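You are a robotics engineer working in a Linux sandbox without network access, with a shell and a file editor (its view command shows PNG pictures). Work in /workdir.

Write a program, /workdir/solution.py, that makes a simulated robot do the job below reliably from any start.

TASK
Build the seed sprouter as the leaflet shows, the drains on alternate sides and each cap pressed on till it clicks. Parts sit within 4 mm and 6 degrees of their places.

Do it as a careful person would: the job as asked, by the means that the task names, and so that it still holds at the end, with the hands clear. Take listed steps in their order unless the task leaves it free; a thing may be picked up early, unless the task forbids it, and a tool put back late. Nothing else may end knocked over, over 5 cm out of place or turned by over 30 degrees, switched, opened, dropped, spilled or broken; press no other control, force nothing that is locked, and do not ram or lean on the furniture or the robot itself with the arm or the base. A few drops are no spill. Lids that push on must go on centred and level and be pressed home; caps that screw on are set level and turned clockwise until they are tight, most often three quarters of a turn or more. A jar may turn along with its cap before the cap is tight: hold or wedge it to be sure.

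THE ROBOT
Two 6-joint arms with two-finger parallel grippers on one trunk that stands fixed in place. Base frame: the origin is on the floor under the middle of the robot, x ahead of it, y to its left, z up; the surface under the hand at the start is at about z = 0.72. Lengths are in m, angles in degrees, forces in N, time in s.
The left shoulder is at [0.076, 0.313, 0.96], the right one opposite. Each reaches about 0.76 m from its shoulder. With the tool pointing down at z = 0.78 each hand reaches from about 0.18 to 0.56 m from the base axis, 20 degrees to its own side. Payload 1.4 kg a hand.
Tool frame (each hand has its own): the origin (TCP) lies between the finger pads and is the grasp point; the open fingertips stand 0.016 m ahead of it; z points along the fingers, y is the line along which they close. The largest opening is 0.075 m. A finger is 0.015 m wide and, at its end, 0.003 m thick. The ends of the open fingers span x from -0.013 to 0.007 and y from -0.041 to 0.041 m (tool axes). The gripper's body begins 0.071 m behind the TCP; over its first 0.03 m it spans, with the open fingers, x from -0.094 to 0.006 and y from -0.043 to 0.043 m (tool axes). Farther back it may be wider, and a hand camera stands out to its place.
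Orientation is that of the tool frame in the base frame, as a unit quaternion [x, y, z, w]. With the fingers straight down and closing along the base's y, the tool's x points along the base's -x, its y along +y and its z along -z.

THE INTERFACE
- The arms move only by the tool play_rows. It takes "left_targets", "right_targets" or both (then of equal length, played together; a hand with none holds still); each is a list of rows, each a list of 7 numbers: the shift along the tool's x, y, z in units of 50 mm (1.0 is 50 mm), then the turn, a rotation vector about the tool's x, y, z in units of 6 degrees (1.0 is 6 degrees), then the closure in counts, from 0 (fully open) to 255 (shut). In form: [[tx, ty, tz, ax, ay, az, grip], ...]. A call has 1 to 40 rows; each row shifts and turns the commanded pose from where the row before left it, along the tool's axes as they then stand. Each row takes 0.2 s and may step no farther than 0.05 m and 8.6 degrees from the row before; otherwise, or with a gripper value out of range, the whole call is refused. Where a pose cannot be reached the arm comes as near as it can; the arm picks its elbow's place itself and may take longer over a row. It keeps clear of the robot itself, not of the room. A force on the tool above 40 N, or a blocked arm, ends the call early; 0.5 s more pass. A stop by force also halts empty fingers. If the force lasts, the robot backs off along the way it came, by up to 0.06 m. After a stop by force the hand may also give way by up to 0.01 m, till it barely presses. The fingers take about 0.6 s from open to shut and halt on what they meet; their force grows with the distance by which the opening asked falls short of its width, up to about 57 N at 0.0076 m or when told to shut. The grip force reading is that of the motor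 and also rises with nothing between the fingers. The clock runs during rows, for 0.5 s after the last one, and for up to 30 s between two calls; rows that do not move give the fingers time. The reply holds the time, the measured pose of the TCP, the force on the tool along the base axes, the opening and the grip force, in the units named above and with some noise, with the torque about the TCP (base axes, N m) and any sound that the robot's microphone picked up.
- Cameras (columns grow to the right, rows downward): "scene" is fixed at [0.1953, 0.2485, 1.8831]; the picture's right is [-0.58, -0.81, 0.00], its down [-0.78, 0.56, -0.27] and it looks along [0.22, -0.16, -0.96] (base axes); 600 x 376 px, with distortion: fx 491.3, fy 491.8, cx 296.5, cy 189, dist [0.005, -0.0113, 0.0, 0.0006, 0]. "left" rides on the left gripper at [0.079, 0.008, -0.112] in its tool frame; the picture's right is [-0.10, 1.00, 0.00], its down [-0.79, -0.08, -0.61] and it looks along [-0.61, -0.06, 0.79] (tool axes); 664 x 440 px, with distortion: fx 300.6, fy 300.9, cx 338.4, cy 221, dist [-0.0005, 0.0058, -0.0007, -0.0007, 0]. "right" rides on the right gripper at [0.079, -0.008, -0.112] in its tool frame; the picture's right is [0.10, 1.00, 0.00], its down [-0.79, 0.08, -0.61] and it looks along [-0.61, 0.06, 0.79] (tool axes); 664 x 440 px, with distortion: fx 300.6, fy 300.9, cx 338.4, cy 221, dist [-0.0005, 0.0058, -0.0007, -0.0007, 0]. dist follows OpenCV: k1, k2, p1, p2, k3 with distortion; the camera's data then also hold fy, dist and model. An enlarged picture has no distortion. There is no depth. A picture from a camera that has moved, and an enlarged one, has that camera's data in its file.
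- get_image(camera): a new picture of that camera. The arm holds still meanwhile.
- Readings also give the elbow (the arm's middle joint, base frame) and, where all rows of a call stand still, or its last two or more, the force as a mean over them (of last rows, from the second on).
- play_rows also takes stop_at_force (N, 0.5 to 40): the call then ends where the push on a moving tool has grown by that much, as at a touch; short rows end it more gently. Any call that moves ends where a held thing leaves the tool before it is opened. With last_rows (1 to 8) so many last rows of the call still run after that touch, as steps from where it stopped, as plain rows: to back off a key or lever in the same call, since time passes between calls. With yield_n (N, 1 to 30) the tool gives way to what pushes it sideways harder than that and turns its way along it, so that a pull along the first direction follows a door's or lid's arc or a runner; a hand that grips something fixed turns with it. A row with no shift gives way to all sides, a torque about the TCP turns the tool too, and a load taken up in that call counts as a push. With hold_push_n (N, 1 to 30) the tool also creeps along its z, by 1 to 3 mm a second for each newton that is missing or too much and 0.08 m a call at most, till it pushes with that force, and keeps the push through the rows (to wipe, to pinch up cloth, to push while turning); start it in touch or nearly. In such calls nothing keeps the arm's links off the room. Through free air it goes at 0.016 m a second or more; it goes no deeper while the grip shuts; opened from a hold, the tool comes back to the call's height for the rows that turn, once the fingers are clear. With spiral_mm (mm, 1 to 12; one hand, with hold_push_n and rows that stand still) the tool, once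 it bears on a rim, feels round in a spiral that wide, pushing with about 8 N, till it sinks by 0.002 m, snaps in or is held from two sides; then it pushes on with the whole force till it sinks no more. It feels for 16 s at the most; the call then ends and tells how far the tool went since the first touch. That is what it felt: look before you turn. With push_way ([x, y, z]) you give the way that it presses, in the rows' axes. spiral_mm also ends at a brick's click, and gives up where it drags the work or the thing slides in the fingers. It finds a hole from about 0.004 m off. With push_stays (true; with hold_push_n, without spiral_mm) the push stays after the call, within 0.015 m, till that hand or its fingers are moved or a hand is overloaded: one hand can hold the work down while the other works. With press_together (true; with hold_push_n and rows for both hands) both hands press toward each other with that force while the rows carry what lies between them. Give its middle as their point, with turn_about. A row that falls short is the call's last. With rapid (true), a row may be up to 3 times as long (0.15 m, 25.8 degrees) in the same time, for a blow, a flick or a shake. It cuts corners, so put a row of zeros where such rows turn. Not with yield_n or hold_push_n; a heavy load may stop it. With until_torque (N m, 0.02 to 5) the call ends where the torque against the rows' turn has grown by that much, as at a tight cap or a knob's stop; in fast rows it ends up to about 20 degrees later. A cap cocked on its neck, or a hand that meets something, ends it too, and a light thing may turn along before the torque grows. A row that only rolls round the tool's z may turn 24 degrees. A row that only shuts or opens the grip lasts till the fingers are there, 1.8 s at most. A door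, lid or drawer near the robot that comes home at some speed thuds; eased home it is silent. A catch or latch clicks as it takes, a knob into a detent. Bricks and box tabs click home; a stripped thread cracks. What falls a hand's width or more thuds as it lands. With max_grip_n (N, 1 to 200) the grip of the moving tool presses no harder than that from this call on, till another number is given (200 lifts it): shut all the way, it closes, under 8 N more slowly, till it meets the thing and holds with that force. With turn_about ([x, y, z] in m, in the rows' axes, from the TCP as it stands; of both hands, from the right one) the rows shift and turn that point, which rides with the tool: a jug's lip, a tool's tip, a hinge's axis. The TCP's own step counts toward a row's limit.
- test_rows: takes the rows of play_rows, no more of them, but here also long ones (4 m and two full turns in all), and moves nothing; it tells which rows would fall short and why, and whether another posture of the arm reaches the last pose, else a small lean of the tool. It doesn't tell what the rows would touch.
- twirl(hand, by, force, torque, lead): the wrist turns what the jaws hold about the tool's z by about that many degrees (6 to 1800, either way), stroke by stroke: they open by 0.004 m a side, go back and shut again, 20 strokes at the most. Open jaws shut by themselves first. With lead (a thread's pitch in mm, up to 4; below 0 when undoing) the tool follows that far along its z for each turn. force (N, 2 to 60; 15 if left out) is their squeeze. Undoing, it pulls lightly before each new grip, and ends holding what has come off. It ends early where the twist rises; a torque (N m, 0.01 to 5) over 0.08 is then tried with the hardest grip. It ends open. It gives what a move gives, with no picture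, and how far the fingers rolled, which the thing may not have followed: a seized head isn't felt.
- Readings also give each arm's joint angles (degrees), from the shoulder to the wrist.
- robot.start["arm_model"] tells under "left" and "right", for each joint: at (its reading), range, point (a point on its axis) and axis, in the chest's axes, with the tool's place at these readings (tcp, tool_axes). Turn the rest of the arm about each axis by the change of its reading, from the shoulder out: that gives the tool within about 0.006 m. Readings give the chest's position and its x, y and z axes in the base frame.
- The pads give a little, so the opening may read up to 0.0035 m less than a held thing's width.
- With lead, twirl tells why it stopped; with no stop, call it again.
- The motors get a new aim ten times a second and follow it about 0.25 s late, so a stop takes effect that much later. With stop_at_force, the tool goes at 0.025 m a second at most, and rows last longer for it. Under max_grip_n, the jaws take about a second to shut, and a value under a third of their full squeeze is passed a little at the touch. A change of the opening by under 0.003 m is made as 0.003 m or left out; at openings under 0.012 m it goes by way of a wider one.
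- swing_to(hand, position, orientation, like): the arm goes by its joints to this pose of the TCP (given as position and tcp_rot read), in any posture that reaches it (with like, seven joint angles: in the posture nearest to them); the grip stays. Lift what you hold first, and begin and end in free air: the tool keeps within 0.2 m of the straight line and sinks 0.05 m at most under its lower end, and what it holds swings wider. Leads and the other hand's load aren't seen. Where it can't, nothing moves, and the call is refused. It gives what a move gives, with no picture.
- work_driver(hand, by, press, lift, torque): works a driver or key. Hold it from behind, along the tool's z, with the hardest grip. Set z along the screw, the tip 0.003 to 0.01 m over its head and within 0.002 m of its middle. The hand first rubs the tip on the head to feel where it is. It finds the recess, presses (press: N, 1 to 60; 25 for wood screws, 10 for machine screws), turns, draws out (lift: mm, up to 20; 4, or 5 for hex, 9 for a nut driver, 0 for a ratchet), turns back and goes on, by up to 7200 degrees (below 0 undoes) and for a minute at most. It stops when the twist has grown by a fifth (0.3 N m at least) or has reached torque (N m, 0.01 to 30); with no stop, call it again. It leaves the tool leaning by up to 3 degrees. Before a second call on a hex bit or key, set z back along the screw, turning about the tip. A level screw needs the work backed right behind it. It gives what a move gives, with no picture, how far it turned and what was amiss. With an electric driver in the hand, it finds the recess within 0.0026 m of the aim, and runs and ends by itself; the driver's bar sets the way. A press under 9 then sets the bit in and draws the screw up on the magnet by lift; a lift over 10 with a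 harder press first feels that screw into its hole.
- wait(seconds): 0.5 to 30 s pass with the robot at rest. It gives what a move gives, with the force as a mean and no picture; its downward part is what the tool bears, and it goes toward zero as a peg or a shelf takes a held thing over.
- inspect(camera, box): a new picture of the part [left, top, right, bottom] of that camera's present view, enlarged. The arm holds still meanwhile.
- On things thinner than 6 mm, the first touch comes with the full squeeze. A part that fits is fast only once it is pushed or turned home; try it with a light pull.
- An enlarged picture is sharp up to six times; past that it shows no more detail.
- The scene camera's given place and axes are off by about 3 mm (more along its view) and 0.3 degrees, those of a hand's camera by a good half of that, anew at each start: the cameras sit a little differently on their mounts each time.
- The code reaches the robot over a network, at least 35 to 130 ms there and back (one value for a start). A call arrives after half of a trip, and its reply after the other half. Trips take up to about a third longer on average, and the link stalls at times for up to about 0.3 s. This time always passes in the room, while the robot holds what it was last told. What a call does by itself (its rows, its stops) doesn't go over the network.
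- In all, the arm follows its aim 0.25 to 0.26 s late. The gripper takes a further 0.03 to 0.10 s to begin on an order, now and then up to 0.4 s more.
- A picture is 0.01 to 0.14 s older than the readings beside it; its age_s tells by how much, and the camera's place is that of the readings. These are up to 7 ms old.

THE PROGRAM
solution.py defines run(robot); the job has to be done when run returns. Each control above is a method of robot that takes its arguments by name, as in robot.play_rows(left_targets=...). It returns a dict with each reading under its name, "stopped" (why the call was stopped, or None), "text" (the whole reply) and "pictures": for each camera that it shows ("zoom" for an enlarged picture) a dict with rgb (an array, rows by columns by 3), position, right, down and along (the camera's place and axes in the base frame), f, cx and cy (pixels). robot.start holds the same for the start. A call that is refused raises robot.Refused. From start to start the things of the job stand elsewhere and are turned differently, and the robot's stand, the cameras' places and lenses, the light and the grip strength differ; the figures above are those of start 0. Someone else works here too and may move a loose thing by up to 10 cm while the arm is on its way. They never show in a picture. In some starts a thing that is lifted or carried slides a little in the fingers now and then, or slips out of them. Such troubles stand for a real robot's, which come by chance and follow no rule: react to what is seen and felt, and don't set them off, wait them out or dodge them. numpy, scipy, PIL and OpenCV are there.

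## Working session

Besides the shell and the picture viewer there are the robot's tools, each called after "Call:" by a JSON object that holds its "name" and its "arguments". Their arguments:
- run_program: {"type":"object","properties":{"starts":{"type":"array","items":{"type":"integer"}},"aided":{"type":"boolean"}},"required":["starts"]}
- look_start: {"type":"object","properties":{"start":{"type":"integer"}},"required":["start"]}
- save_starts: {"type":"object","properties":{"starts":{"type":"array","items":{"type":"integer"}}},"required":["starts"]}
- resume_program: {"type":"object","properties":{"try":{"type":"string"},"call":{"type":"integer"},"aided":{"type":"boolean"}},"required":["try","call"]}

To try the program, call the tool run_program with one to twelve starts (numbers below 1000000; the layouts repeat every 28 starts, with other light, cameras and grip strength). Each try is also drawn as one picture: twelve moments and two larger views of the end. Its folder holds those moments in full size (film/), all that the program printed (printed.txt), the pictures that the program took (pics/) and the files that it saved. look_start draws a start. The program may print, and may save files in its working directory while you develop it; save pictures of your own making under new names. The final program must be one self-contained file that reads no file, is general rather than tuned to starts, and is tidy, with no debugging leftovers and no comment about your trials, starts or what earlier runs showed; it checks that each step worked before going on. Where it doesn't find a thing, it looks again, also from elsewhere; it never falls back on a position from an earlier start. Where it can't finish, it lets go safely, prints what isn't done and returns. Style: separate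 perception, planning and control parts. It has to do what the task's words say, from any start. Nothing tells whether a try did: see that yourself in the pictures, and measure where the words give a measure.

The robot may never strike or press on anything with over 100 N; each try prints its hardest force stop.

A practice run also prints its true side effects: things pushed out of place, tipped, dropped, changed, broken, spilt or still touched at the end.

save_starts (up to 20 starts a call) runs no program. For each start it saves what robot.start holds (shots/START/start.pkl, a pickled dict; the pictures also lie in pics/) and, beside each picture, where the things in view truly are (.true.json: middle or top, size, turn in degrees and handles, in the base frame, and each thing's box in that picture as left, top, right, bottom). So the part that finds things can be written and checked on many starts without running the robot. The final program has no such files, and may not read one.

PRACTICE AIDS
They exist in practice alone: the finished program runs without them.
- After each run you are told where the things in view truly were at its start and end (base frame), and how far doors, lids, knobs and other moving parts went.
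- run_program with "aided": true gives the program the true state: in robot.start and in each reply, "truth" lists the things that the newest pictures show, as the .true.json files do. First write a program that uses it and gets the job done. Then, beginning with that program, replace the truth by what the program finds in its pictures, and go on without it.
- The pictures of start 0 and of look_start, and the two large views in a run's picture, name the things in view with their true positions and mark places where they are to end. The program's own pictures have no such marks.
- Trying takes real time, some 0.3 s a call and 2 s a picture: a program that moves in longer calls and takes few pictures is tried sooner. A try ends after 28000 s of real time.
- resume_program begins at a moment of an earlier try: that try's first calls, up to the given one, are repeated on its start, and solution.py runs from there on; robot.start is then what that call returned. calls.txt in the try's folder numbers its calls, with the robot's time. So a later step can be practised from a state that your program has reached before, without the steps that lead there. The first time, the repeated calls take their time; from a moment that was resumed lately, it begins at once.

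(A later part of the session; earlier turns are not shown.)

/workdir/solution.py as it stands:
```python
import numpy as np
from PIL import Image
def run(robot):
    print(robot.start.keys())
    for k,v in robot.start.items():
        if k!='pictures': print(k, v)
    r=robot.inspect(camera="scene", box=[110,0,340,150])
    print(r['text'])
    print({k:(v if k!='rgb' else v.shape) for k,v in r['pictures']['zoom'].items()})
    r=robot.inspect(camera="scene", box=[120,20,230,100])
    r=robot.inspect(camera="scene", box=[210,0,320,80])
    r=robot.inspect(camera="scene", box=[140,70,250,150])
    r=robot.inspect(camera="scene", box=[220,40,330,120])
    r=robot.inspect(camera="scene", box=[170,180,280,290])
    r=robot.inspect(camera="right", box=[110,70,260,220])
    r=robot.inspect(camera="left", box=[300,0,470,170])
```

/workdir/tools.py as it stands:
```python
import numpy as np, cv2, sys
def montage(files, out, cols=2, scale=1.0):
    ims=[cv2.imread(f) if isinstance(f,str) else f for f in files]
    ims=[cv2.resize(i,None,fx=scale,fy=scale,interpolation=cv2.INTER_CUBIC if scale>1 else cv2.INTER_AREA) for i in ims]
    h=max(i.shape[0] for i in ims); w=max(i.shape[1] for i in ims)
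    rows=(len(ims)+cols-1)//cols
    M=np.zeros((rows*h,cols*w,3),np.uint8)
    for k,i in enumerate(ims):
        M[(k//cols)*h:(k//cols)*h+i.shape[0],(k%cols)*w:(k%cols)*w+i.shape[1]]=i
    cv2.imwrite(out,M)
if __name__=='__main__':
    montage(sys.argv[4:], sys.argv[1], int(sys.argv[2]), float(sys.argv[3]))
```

View /workdir/tmp/a.png

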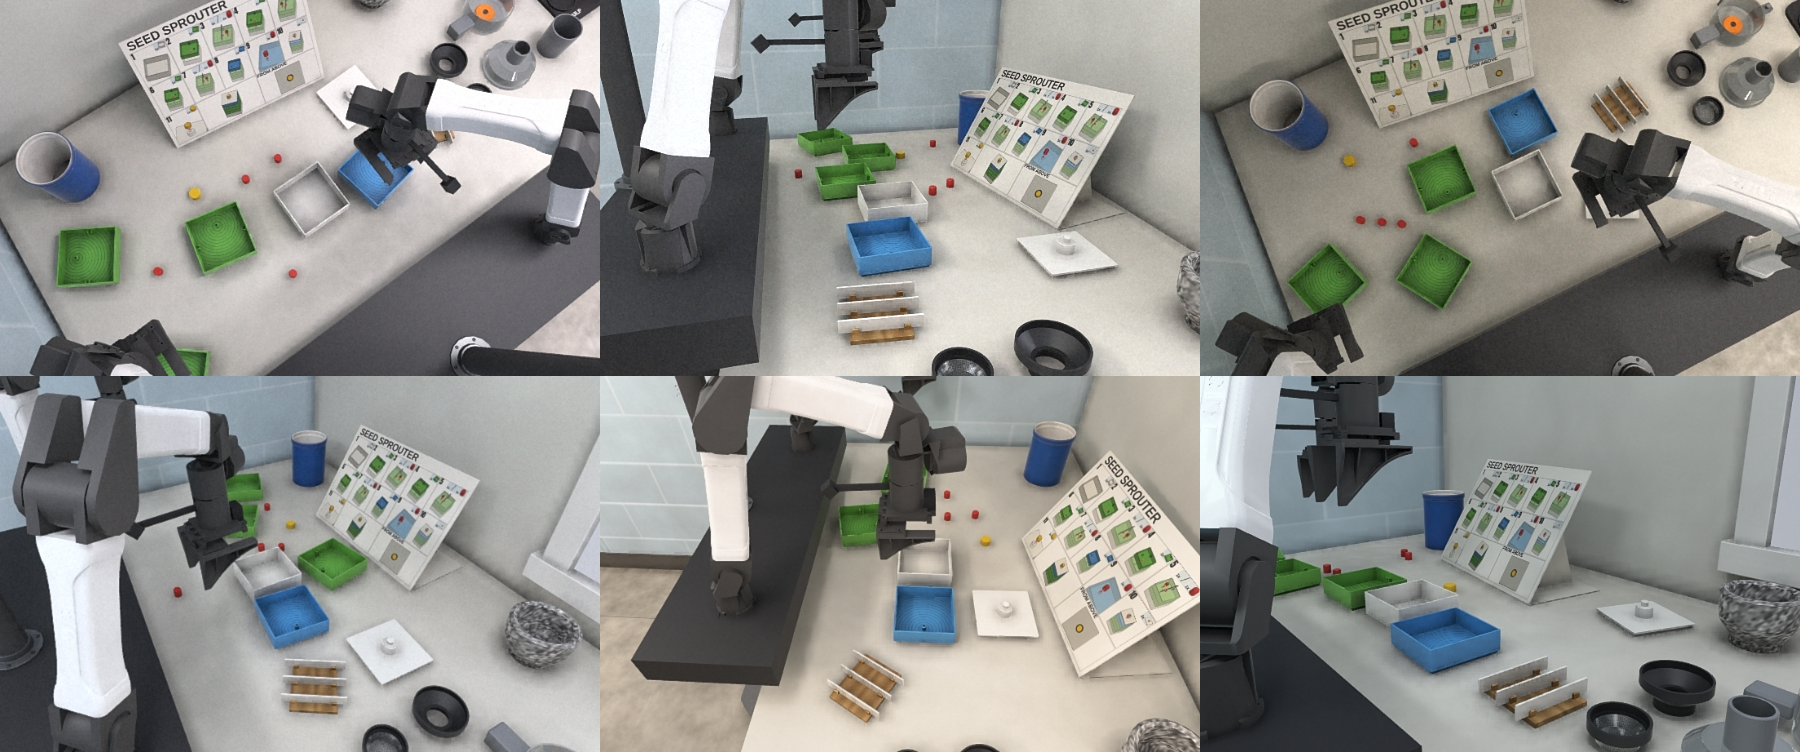

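View /workdir/tmp/b.png

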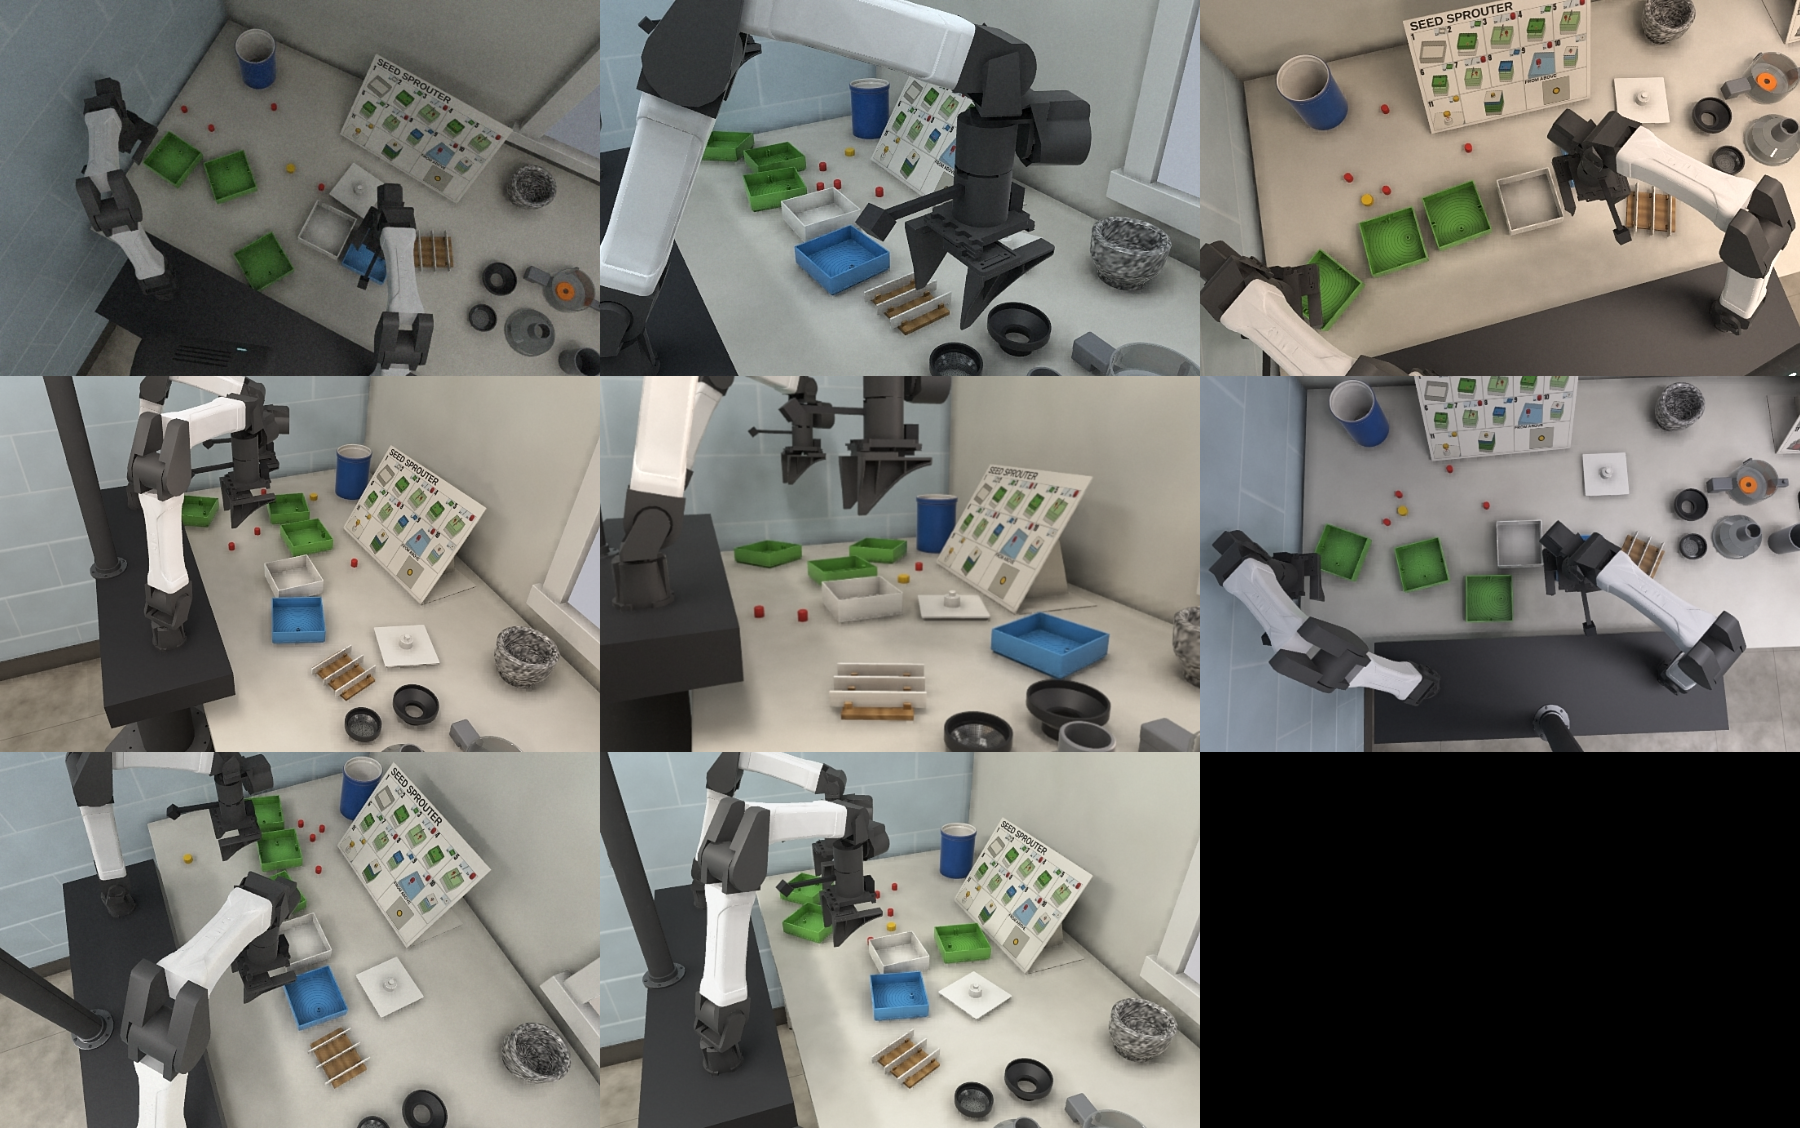

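```bash
cd /workdir; python3 - <<'EOF'
import pickle, json, numpy as np, cv2
for s in range(14):
    seen={}
    for c in ['scene','left','right']:
        t=json.load(open(f'shots/{s}/pics/000_{c}.true.json'))
        for th in t['things']:
            seen[(th['name'],tuple(th['centre']))]=th
    print('start',s)
    out=[]
    for k,th in sorted(seen.items()):
        if 'divider' in k[0] and 'white' in k[0]: continue
        n=k[0].replace('green seed tray','G').replace('red siphon cap','r').replace('blue water tray','B').replace('white drip dish','DISH').replace('yellow vent cap','y').replace('sprouter lid','lid').replace('divider holder','hold')
        out.append(f"{n}({th['centre'][0]:.3f},{th['centre'][1]:.3f},{th['yaw']:.0f})")
    print('  ',' '.join(out))
    print('  ',set((th['name'][:9],tuple(th['size']),tuple(th['foot_top_z'])) for th in seen.values() ) if s in (0,5,9) else set(th['foot_top_z'][0] for th in seen.values()))
EOF
```

```text
start 0
   B(0.390,-0.117,-80) hold(0.410,-0.301,-109) froth sieve(0.397,-0.450,-90) G(0.263,0.524,140) G(0.468,0.275,-12) G(0.606,0.548,59) r(0.305,0.185,46) r(0.490,0.438,102) r(0.558,0.054,-55) r(0.559,0.148,58) lid(0.588,-0.196,-88) DISH(0.422,0.050,-90) y(0.600,0.269,163)
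   {('red sipho', (0.019, 0.019, 0.02), (0.72, 0.74)), ('blue wate', (0.13, 0.13, 0.042), (0.72, 0.762)), ('yellow ve', (0.028, 0.028, 0.016), (0.72, 0.736)), ('froth sie', (0.075, 0.075, 0.029), (0.72, 0.749)), ('white tra', (0.003, 0.122, 0.022), (0.728, 0.75)), ('sprouter ', (0.13, 0.13, 0.04), (0.72, 0.76)), ('green see', (0.13, 0.13, 0.042), (0.72, 0.762)), ('divider h', (0.116, 0.09, 0.017), (0.72, 0.737)), ('white dri', (0.13, 0.13, 0.046), (0.72, 0.766))}
start 1
   B(0.375,-0.123,-88) hold(0.324,-0.293,-96) G(0.322,0.552,109) G(0.340,0.209,-88) G(0.427,0.372,-90) r(0.231,0.318,65) r(0.542,0.129,-76) r(0.600,0.165,-166) r(0.657,0.492,-124) lid(0.694,-0.201,-90) DISH(0.422,0.050,-90) y(0.531,0.412,95)
   {0.72, 0.728}
start 2
   B(0.570,-0.062,1) hold(0.507,-0.311,-81) G(0.331,0.286,-57) G(0.414,0.521,-71) G(0.524,0.180,178) r(0.469,0.314,118) r(0.494,0.356,18) r(0.521,0.401,29) r(0.645,0.205,-82) lid(0.319,-0.183,155) DISH(0.422,0.000,-90) y(0.671,0.369,132)
   {0.72, 0.728}
start 3
   B(0.455,-0.056,-95) hold(0.414,-0.229,-123) froth sieve(0.447,-0.400,-90) G(0.500,0.377,60) G(0.601,0.563,-110) G(0.641,0.058,-169) r(0.257,0.161,-61) r(0.516,0.230,78) r(0.565,0.202,-65) r(0.628,0.424,5) lid(0.594,-0.233,-92) DISH(0.472,0.100,-90) y(0.645,0.294,78)
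   {0.72, 0.728}
start 4
   B(0.422,-0.215,-90) hold(0.310,-0.386,-121) froth sieve(0.397,-0.550,-90) G(0.254,0.091,12) G(0.358,0.318,-96) G(0.415,0.487,-72) r(0.425,0.056,-55) r(0.487,0.154,-40) r(0.489,0.262,176) r(0.568,0.167,-39) lid(0.603,-0.191,91) DISH(0.422,-0.050,-90) y(0.586,0.055,91)
   {0.72, 0.728}
start 5
   B(0.432,-0.068,-93) hold(0.437,-0.267,-94) G(0.333,0.618,-11) G(0.341,0.448,97) G(0.453,0.259,-89) r(0.465,0.489,83) r(0.467,0.435,23) r(0.685,0.470,-107) r(0.694,0.508,6) lid(0.793,-0.200,-21) DISH(0.472,0.100,-90) y(0.615,0.177,-56)
   {('red sipho', (0.019, 0.019, 0.02), (0.72, 0.74)), ('blue wate', (0.13, 0.13, 0.042), (0.72, 0.762)), ('yellow ve', (0.028, 0.028, 0.016), (0.72, 0.736)), ('white tra', (0.003, 0.122, 0.022), (0.728, 0.75)), ('sprouter ', (0.13, 0.13, 0.04), (0.72, 0.76)), ('green see', (0.13, 0.13, 0.042), (0.72, 0.762)), ('divider h', (0.116, 0.09, 0.017), (0.72, 0.737)), ('white dri', (0.13, 0.13, 0.046), (0.72, 0.766))}
start 6
   B(0.415,-0.146,-90) hold(0.510,-0.305,-63) froth sieve(0.397,-0.500,-90) G(0.251,0.119,-122) G(0.403,0.521,-7) G(0.435,0.336,47) r(0.538,0.076,176) r(0.554,0.477,85) r(0.571,0.588,136) r(0.712,0.334,-105) lid(0.582,-0.030,-10) DISH(0.422,0.000,-90) y(0.550,0.188,119)
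   {0.72, 0.728}
start 7
   B(0.434,-0.074,-84) froth sieve(0.447,-0.400,-90) G(0.412,0.629,-130) G(0.434,0.280,-10) G(0.496,0.447,-1) grey pulp cup(0.452,-0.665,-90) juicer lid(0.472,-0.532,90) r(0.539,0.249,-127) r(0.582,0.241,113) r(0.598,0.360,-17) r(0.648,0.147,-9) lid(0.734,-0.194,-60) y(0.711,0.417,161)
   {0.72, 0.728}
start 8
   B(0.494,-0.177,177) hold(0.327,-0.279,-111) G(0.341,0.508,38) G(0.408,0.332,-87) G(0.432,0.176,-175) r(0.542,0.327,-175) r(0.598,0.411,-74) r(0.599,0.108,141) r(0.758,0.289,-35) lid(0.613,-0.356,166) DISH(0.422,0.000,-90) y(0.530,0.377,44)
   {0.72, 0.728}
start 9
   B(0.377,-0.213,-107) G(0.231,0.406,-29) G(0.529,0.133,-90) G(0.531,0.320,-10) r(0.301,0.179,-60) r(0.399,0.235,-108) r(0.493,0.477,-55) r(0.622,-0.024,25) lid(0.599,-0.370,-105) DISH(0.422,-0.050,-90) y(0.654,0.389,-83)
   {('red sipho', (0.019, 0.019, 0.02), (0.72, 0.74)), ('blue wate', (0.13, 0.13, 0.042), (0.72, 0.762)), ('yellow ve', (0.028, 0.028, 0.016), (0.72, 0.736)), ('white tra', (0.003, 0.122, 0.022), (0.728, 0.75)), ('sprouter ', (0.13, 0.13, 0.04), (0.72, 0.76)), ('green see', (0.13, 0.13, 0.042), (0.72, 0.762)), ('white dri', (0.13, 0.13, 0.046), (0.72, 0.766))}
start 10
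   B(0.633,-0.370,-73) hold(0.337,-0.395,-112) froth sieve(0.397,-0.550,-90) G(0.304,0.418,129) G(0.440,0.160,-84) G(0.603,0.350,51) r(0.225,-0.022,-69) r(0.299,-0.072,-19) r(0.481,0.049,-21) r(0.654,0.184,163) lid(0.590,-0.122,-21) DISH(0.422,-0.050,-90) y(0.576,0.098,-112)
   {0.72, 0.728}
start 11
   B(0.374,-0.120,178) hold(0.376,-0.301,-118) G(0.269,0.142,-91) G(0.372,0.330,-168) G(0.416,0.563,159) r(0.505,0.436,-143) r(0.545,0.142,151) r(0.588,0.400,-123) r(0.661,0.248,-54) lid(0.628,-0.217,0) DISH(0.422,0.050,-90) y(0.538,0.389,87)
   {0.72, 0.728}
start 12
   B(0.446,-0.063,-91) hold(0.446,-0.218,-82) froth sieve(0.447,-0.400,-90) G(0.460,0.266,-81) G(0.528,0.440,80) G(0.531,0.610,-103) r(0.621,0.329,-91) r(0.641,0.536,177) r(0.654,0.461,-37) r(0.699,0.488,-77) lid(0.644,-0.099,-86) DISH(0.472,0.100,-90) y(0.248,0.523,169)
   {0.72, 0.728}
start 13
   B(0.464,-0.110,-13) hold(0.414,-0.297,-67) froth sieve(0.497,-0.450,-90) G(0.339,0.292,133) G(0.362,0.499,135) G(0.708,0.043,170) r(0.476,0.155,64) r(0.577,0.409,56) r(0.581,0.287,-150) r(0.649,0.440,-22) lid(0.651,-0.155,110) DISH(0.522,0.050,-90) y(0.557,0.211,79)
   {0.72, 0.728}
```

Call:
{"name": "look_start", "arguments": {"start": 2}}

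```text
time_s: 0.0
left_position: [0.2332, 0.4917, 0.9703]
left_tcp_rot: [-0.002, 1.0, 0.003, -0.004]
left_force: [-0.3, 0.4, -0.1]
left_torque: [0.02, 0.0, -0.01]
left_opening: 0.075
left_finger_force: 0.1
left_joint angles: [-41.1, 4.0, 0.0, 102.7, 73.4, 90.4, -41.0]
left_elbow: [0.0891, 0.325, 1.2231]
right_position: [0.2581, -0.0896, 1.0104]
right_tcp_rot: [-0.002, 1.0, 0.003, 0.001]
right_force: [-0.5, 0.0, -0.2]
right_torque: [0.01, 0.04, 0.0]
right_opening: 0.075
right_finger_force: 0.0
right_joint angles: [40.9, 10.8, 0.0, 85.8, 83.1, 89.9, 40.7]
right_elbow: [0.112, -0.2551, 1.2191]
chest position: [0.0001, -0.0002, 0.9602]
chest axes: [[1.0, 0.0004, 0.0], [-0.0004, 1.0, 0.0], [0.0, 0.0, 1.0]]
pictures: runs/003_start2/pics/000_scene.png, runs/003_start2/pics/000_right.png, runs/003_start2/pics/000_left.png
```

```bash
cd /workdir; P=runs/003_start2/pics; python3 tools.py tmp/a.png 2 1.3 $P/000_scene.png $P/000_right.png $P/000_left.png; ls runs/002_start0/film; python3 -c "
from PIL import Image; print(Image.open('/workdir/runs/002_start0/film.png').size)"
```

```text
00_0s.png
01_0s.png
02_0s.png
03_0s.png
04_0s.png
05_0s.png
06_1s.png
07_1s.png
08_1s.png
09_1s.png
10_1s.png
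11_1s.png
(1280, 1000)
```

View /workdir/tmp/a.png

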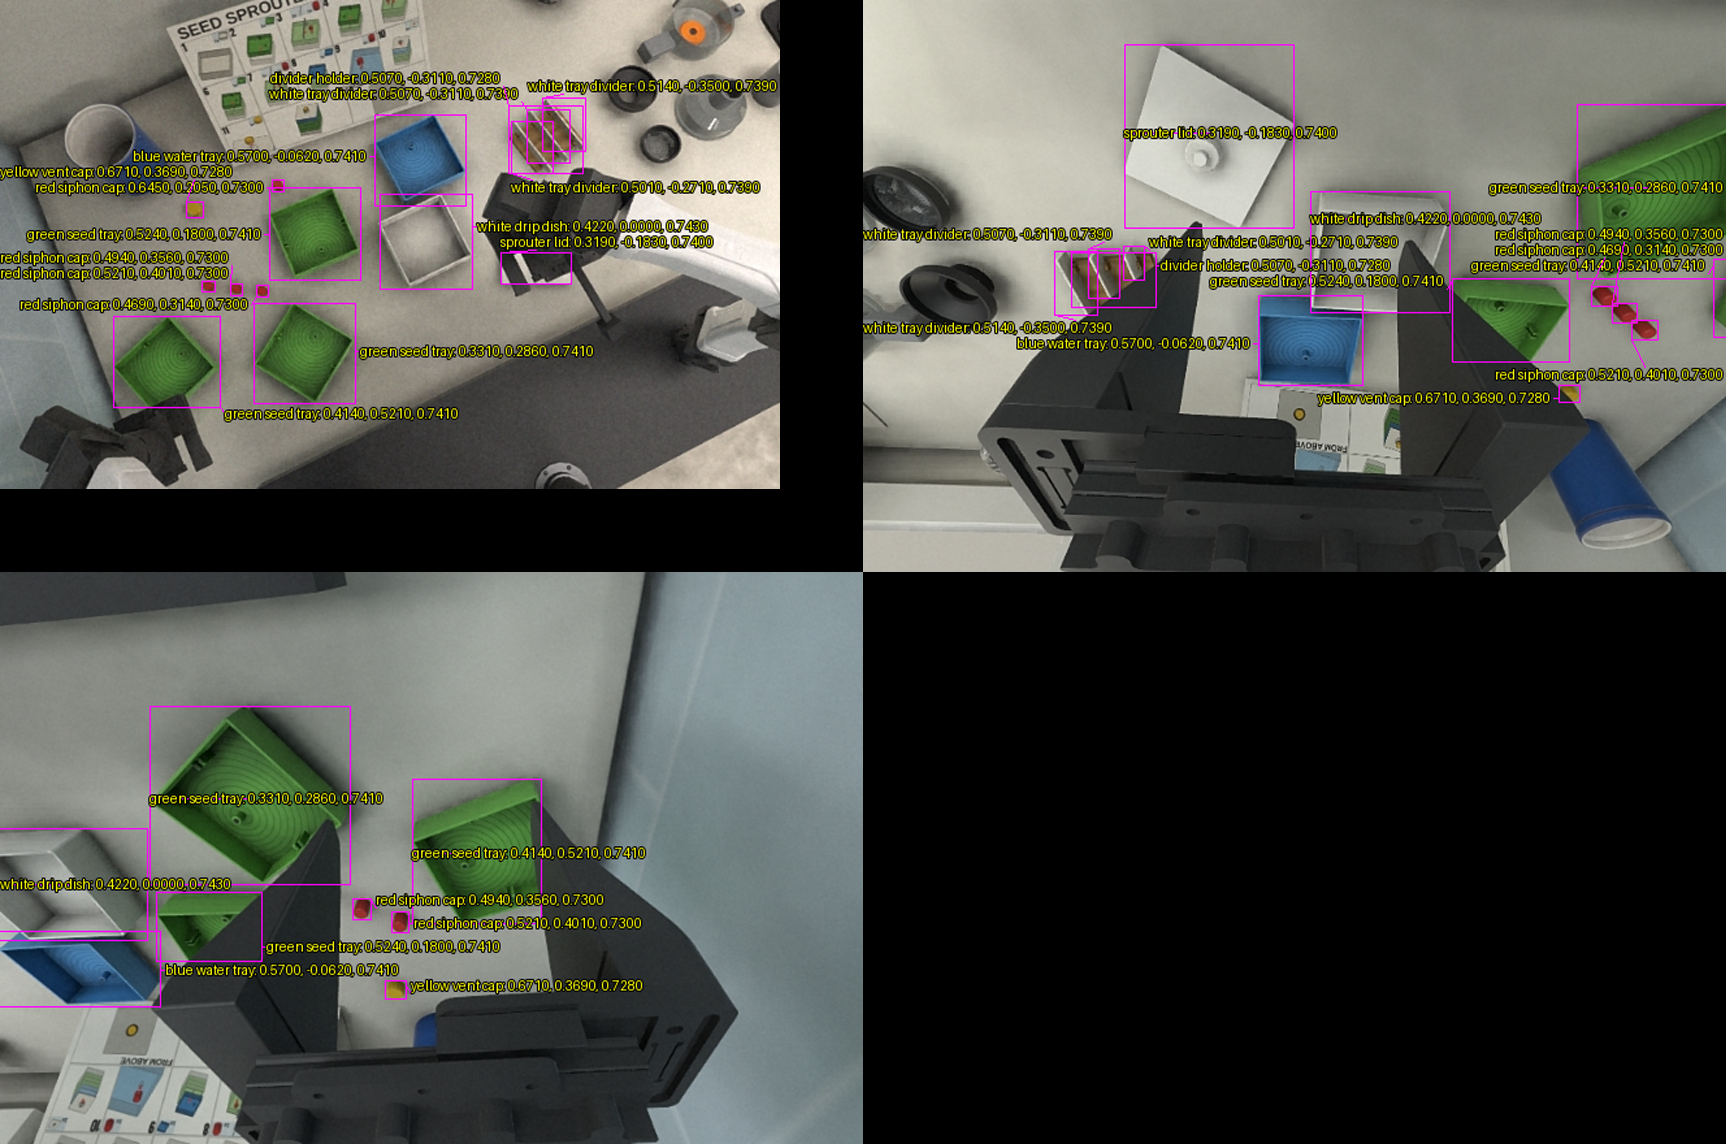

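View /workdir/runs/002_start0/film.png

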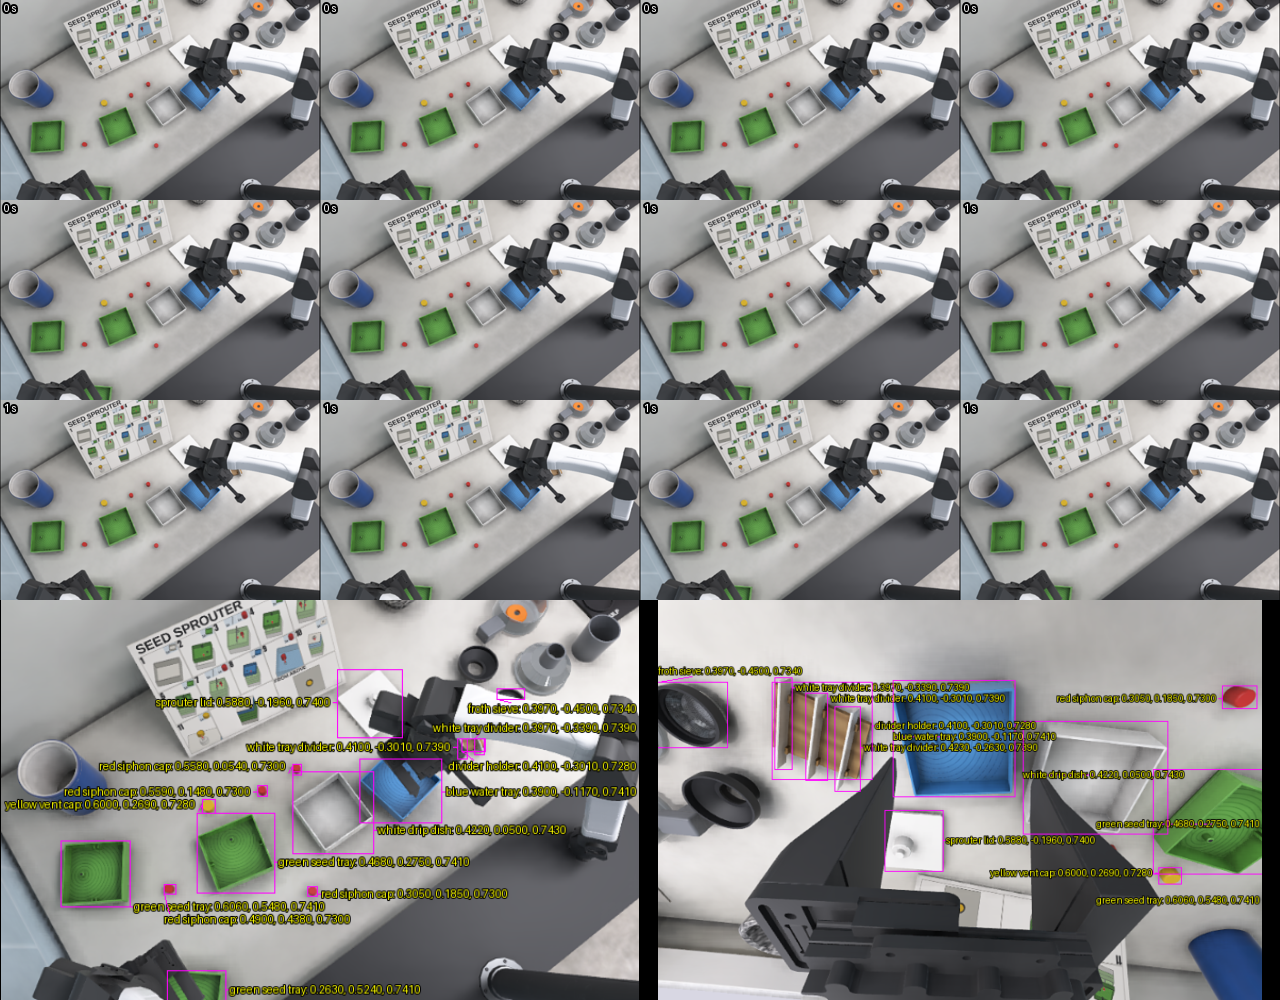

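```bash
mkdir -p /workdir/dev && cd /workdir/dev && cat > base0.py <<'EOF'
import math, json, pickle, time
import numpy as np
import cv2
from scipy.spatial.transform import Rotation

def rot(v): return cv2.Rodrigues(np.asarray(v,float))[0]
def rotvec(R): return Rotation.from_matrix(R).as_rotvec()
def Rz(d): return rot([0,0,math.radians(d)])
def Ry(d): return rot([0,math.radians(d),0])
def Rx(d): return rot([math.radians(d),0,0])
def pose(R=None,p=(0,0,0)):
    T=np.eye(4)
    if R is not None: T[:3,:3]=R
    T[:3,3]=p
    return T
def inv(T): return pose(T[:3,:3].T,-T[:3,:3].T@T[:3,3])
DOWN=np.diag([-1.,1,-1])
def tool(p,heading=0,lean=0,roll=0):
    return pose(Rz(heading)@Ry(-lean)@DOWN@Rz(roll),p)
def read(r,h): return pose(Rotation.from_quat(r[h+'_tcp_rot']).as_matrix(),r[h+'_position'])
def diff(A,B):
    return np.round((B[:3,3]-A[:3,3])*1000,1), np.round(np.degrees(rotvec(B[:3,:3]@A[:3,:3].T)),2)

class Bot:
    def __init__(s,robot):
        s.r=robot; s.last=robot.start
        s.cmd={h:read(robot.start,h) for h in ('left','right')}
        s.grip={'left':0,'right':0}
        s.log=[]
    def rows(s,h,T,step=0.03,ang=6,grip=None):
        A=s.cmd[h]
        d=T[:3,3]-A[:3,3]; w=rotvec(A[:3,:3].T@T[:3,:3])
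        n=max(1,int(math.ceil(max(np.linalg.norm(d)/step,np.degrees(np.linalg.norm(w))/ang))))
        out=[];R=A[:3,:3]
        for i in range(n):
            out.append(list(R.T@d/n/0.05)+list(np.degrees(w)/n/6)+[s.grip[h] if grip is None else grip])
            R=R@rot(w/n)
        return [[float(x) for x in r] for r in out]
    def play(s,h,rows,**k):
        s.last=s.r.play_rows(**{h+'_targets':rows},**k)
        s.log.append(('play',h,rows,k,{a:b for a,b in s.last.items() if a!='pictures'}))
        return s.last
    def move(s,h,T,step=0.03,ang=6,hold=0,say=True,**k):
        rows=s.rows(h,T,step,ang)+[[0.]*6+[s.grip[h]]]*hold
        r=s.play(h,rows,**k); s.cmd[h]=T.copy()
        if say: print('t',r['time_s'],h,'err',*diff(T,read(r,h)),'F',r[h+'_force'],'q',r[h+'_joint angles'],r['stopped'] or '',list(r.get('pictures',{})))
        return r
    def close(s,h,g,**k):
        s.grip[h]=g
        r=s.play(h,[[0.]*6+[g]]*2,**k)
        print('grip',g,r[h+'_opening'],r[h+'_finger_force'],r['stopped'])
        return r
    def pic(s,h,box=None):
        r=s.r.get_image(camera=h) if box is None else s.r.inspect(camera=h,box=box)
        s.log.append(('pic',h,box,r))
        return r
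    def save(s):
        pickle.dump((s.r.start,s.log),open('log.pkl','wb'))
EOF
cat > e1.py <<'EOF'
def run(robot):
    b=Bot(robot); t0=time.time()
    h='left'
    b.move(h,tool([0.35,0.3,0.95]))
    print(b.last['text'])
    r=b.pic(h); print(r.keys()); print(r['text'])
    b.move(h,tool([0.35,0.3,0.95]))
    b.move(h,tool([0.35,0.3,0.95]),hold=5)
    b.move(h,tool([0.47,0.275,0.85]))
    b.pic(h)
    for k in range(8):
        b.move(h,tool([0.47+0.001*(k+1),0.275,0.85]))
    for k in range(8):
        b.move(h,tool([0.478-0.001*(k+1),0.275,0.85]))
    for k in range(8):
        b.move(h,tool([0.47,0.275+0.001*(k+1),0.85]))
    for k in range(8):
        b.move(h,tool([0.47,0.283-0.001*(k+1),0.85]))
    for k in range(8):
        b.move(h,tool([0.47,0.275,0.85+0.001*(k+1)]))
    for k in range(8):
        b.move(h,tool([0.47,0.275,0.858-0.001*(k+1)]))
    print(time.time()-t0)
    for (p,hd,ln,ro) in [([0.42,0.275,0.85],0,0,0),([0.42,0.275,0.85],0,-20,0),([0.42,0.275,0.85],0,20,0),([0.40,0.275,0.80],0,35,0),([0.47,0.32,0.86],0,0,60),([0.47,0.23,0.86],0,0,-60),([0.30,0.3,0.95],0,0,0),([0.40,0.2,1.0],-20,10,0),([0.35,0.4,1.0],20,10,0),([0.5,0.3,0.95],0,20,0),([0.42,0.12,0.88],-25,0,0)]:
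        b.move(h,tool(p,hd,ln,ro))
        b.pic(h)
    print(time.time()-t0)
    for g in (64,128,192,230,255):
        b.close(h,g); b.pic(h)
    b.close(h,0)
    b.save()
EOF
cat base0.py e1.py > ../solution.py
```

```text
(no output)
```

Call:
{"name": "run_program", "arguments": {"starts": [0], "aided": true}}

```text
start 0: the program ran to its end; ended at 76 s after 87 calls; force stops 0; side effects: none; picture: runs/004_start0/film.png
truly, at the start (base frame, m): green seed tray middle [0.468, 0.275, 0.741], turned -12.0 degrees; white tray divider middle [0.423, -0.263, 0.739], turned -109.0 degrees; green seed tray middle [0.606, 0.548, 0.741], turned 59.0 degrees; white tray divider middle [0.41, -0.301, 0.739], turned -109.0 degrees; green seed tray middle [0.263, 0.524, 0.741], turned 140.0 degrees; white tray divider middle [0.397, -0.339, 0.739], turned -109.0 degrees; blue water tray middle [0.39, -0.117, 0.741], turned -80.0 degrees; sprouter lid middle [0.588, -0.196, 0.74], turned -88.0 degrees; red siphon cap middle [0.305, 0.185, 0.73], turned 46.0 degrees; red siphon cap middle [0.559, 0.148, 0.73], turned 58.0 degrees; red siphon cap middle [0.49, 0.438, 0.73], turned 102.0 degrees; red siphon cap middle [0.558, 0.054, 0.73], turned -55.0 degrees; yellow vent cap middle [0.6, 0.269, 0.728], turned 163.0 degrees; white drip dish middle [0.422, 0.05, 0.743], turned -90.0 degrees; divider holder middle [0.41, -0.301, 0.728], turned -109.0 degrees; froth sieve middle [0.397, -0.45, 0.734], turned -90.0 degrees
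truly, at the end (base frame, m): green seed tray middle [0.468, 0.275, 0.741], turned -12.0 degrees; white tray divider middle [0.423, -0.263, 0.739], turned -109.0 degrees; green seed tray middle [0.606, 0.548, 0.741], turned 59.0 degrees; white tray divider middle [0.41, -0.301, 0.739], turned -109.0 degrees; green seed tray middle [0.263, 0.524, 0.741], turned 140.0 degrees; white tray divider middle [0.397, -0.339, 0.739], turned -109.0 degrees; blue water tray middle [0.39, -0.117, 0.741], turned -80.0 degrees; sprouter lid middle [0.588, -0.196, 0.74], turned -88.0 degrees; red siphon cap middle [0.305, 0.185, 0.73], turned 46.0 degrees; red siphon cap middle [0.559, 0.148, 0.73], turned 58.0 degrees; red siphon cap middle [0.49, 0.438, 0.73], turned 102.0 degrees; yellow vent cap middle [0.6, 0.269, 0.728], turned 163.0 degrees; white drip dish middle [0.422, 0.05, 0.743], turned -90.0 degrees; divider holder middle [0.41, -0.301, 0.728], turned -109.0 degrees; sprouter leaflet middle [0.795, 0.023, 0.853], turned -97.0 degrees; froth sieve middle [0.397, -0.45, 0.734], turned -90.0 degrees
4] F [0.1, -0.1, -0.3] q [3.2, 45.5, 0.0, 69.5, 65.2, 89.9, 2.9]  []
t 38.6 left err [ 0.1  0.1 -1.2] [-0.11  0.23 -0.34] F [0.1, 0.2, -1.5] q [3.2, 45.5, 0.0, 69.5, 65.2, 89.9, 2.9]  []
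t 39.4 left err [ 0.2 -0.1 -0.5] [-0.11  0.23 -0.34] F [0.3, 0.2, -0.6] q [3.2, 45.6, 0.0, 69.5, 65.1, 89.9, 2.9]  []
t 40.2 left err [ 0.3 -0.2  0.3] [-0.11  0.23 -0.34] F [1.1, -0.2, 0.1] q [3.2, 45.6, 0.0, 69.5, 65.1, 89.9, 2.9]  []
t 41.0 left err [ 0.2 -0.3  0.6] [-0.11  0.23 -0.34] F [0.9, 0.3, 1.8] q [3.2, 45.6, 0.0, 69.6, 65.0, 89.9, 2.9]  []
t 41.8 left err [-0.5  0.   0.6] [-0.11  0.34 -0.34] F [2.1, 0.3, -0.1] q [3.1, 45.6, 0.0, 69.9, 64.8, 89.9, 2.9]  []
t 42.5 left err [-0.9 -0.1  0.1] [-0.11  0.46 -0.34] F [0.9, 0.4, 0.4] q [3.1, 45.6, 0.0, 70.2, 64.6, 89.9, 2.9]  []
t 43.3 left err [-0.9  0.5  0. ] [-0.11  0.34 -0.23] F [0.4, -0.6, 1.5] q [3.1, 45.6, 0.0, 70.4, 64.3, 89.9, 2.9]  []
t 44.1 left err [-0.9  0.5  0.8] [-0.11  0.34 -0.23] F [-2.7, 0.4, -1.2] q [3.1, 45.6, 0.0, 70.4, 64.3, 89.9, 2.9]  []
36.49859261512756
t 45.0 left err [ 0.   0.6 -1.4] [-0.11  0.46 -0.34] F [4.4, 0.3, -0.4] q [3.4, 34.8, 0.0, 89.5, 56.2, 89.9, 3.2]  []
t 46.5 left err [ 1.   0.6 -0.4] [ 0.38 -0.3   0.17] F [-4.7, -0.2, 1.2] q [3.1, 55.3, 0.0, 59.8, 84.6, 89.2, 3.2]  []
t 48.6 left err [-0.4 -0.4 -1.2] [-0.19  0.3  -0.27] F [4.3, 0.9, 0.1] q [4.1, 17.7, 0.0, 114.9, 27.8, 91.1, 3.7]  []
t 49.9 left err [ 0.7  0.7 -1. ] [-0.18  0.45 -0.18] F [2.3, -0.6, -0.3] q [4.8, 13.5, 0.0, 140.9, -8.8, 92.5, 3.9]  []
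t 52.9 left err [ 0.7 -0.8  0.6] [-0.37 -0.18  0.1 ] F [-5.3, -0.4, -0.9] q [2.4, 39.4, 0.0, 78.8, 61.6, 89.6, -57.5]  []
t 57.6 left err [-0.2  0.9 -0.7] [-0.02  0.26 -0.25] F [-3.3, 1.5, -0.6] q [4.1, 40.0, 0.0, 78.2, 62.1, 90.0, 63.9]  []
t 60.5 left err [ 1.8  0.  -0.5] [ 0.11 -0.46  0.11] F [2.5, 0.4, 0.2] q [0.0, 3.1, 0.0, 108.3, 68.2, 90.1, 0.1]  []
t 62.3 left err [ 0.8 -0.7 -0.7] [ 0.06 -0.26  0.35] F [-4.4, 1.5, -1.9] q [16.6, 19.0, 0.0, 77.0, 73.7, 89.5, -3.1]  []
t 64.4 left err [ 0.8 -0.1  1.2] [ 0.15 -0.1  -0.35] F [-0.1, 0.1, 0.0] q [-18.9, 8.2, 0.0, 90.1, 71.6, 90.2, 0.7]  []
t 66.5 left err [0.3 0.8 2. ] [-0.04  0.08  0.23] F [-0.7, -1.2, 0.4] q [-0.1, 28.9, 0.0, 74.5, 56.7, 90.0, 0.2]  []
t 68.5 left err [2.  1.7 1.8] [ 0.12 -0.5   0.04] F [-4.6, 2.6, -0.5] q [26.2, 41.8, 0.0, 69.8, 68.0, 90.3, 1.2]  []
67.71374344825745
grip 64 0.0561 0.0 None
grip 128 0.0369 0.1 None
grip 192 0.0189 0.0 None
grip 230 0.0081 0.1 None
grip 255 0.0 43.8 None
grip 0 0.075 0.1 None
```

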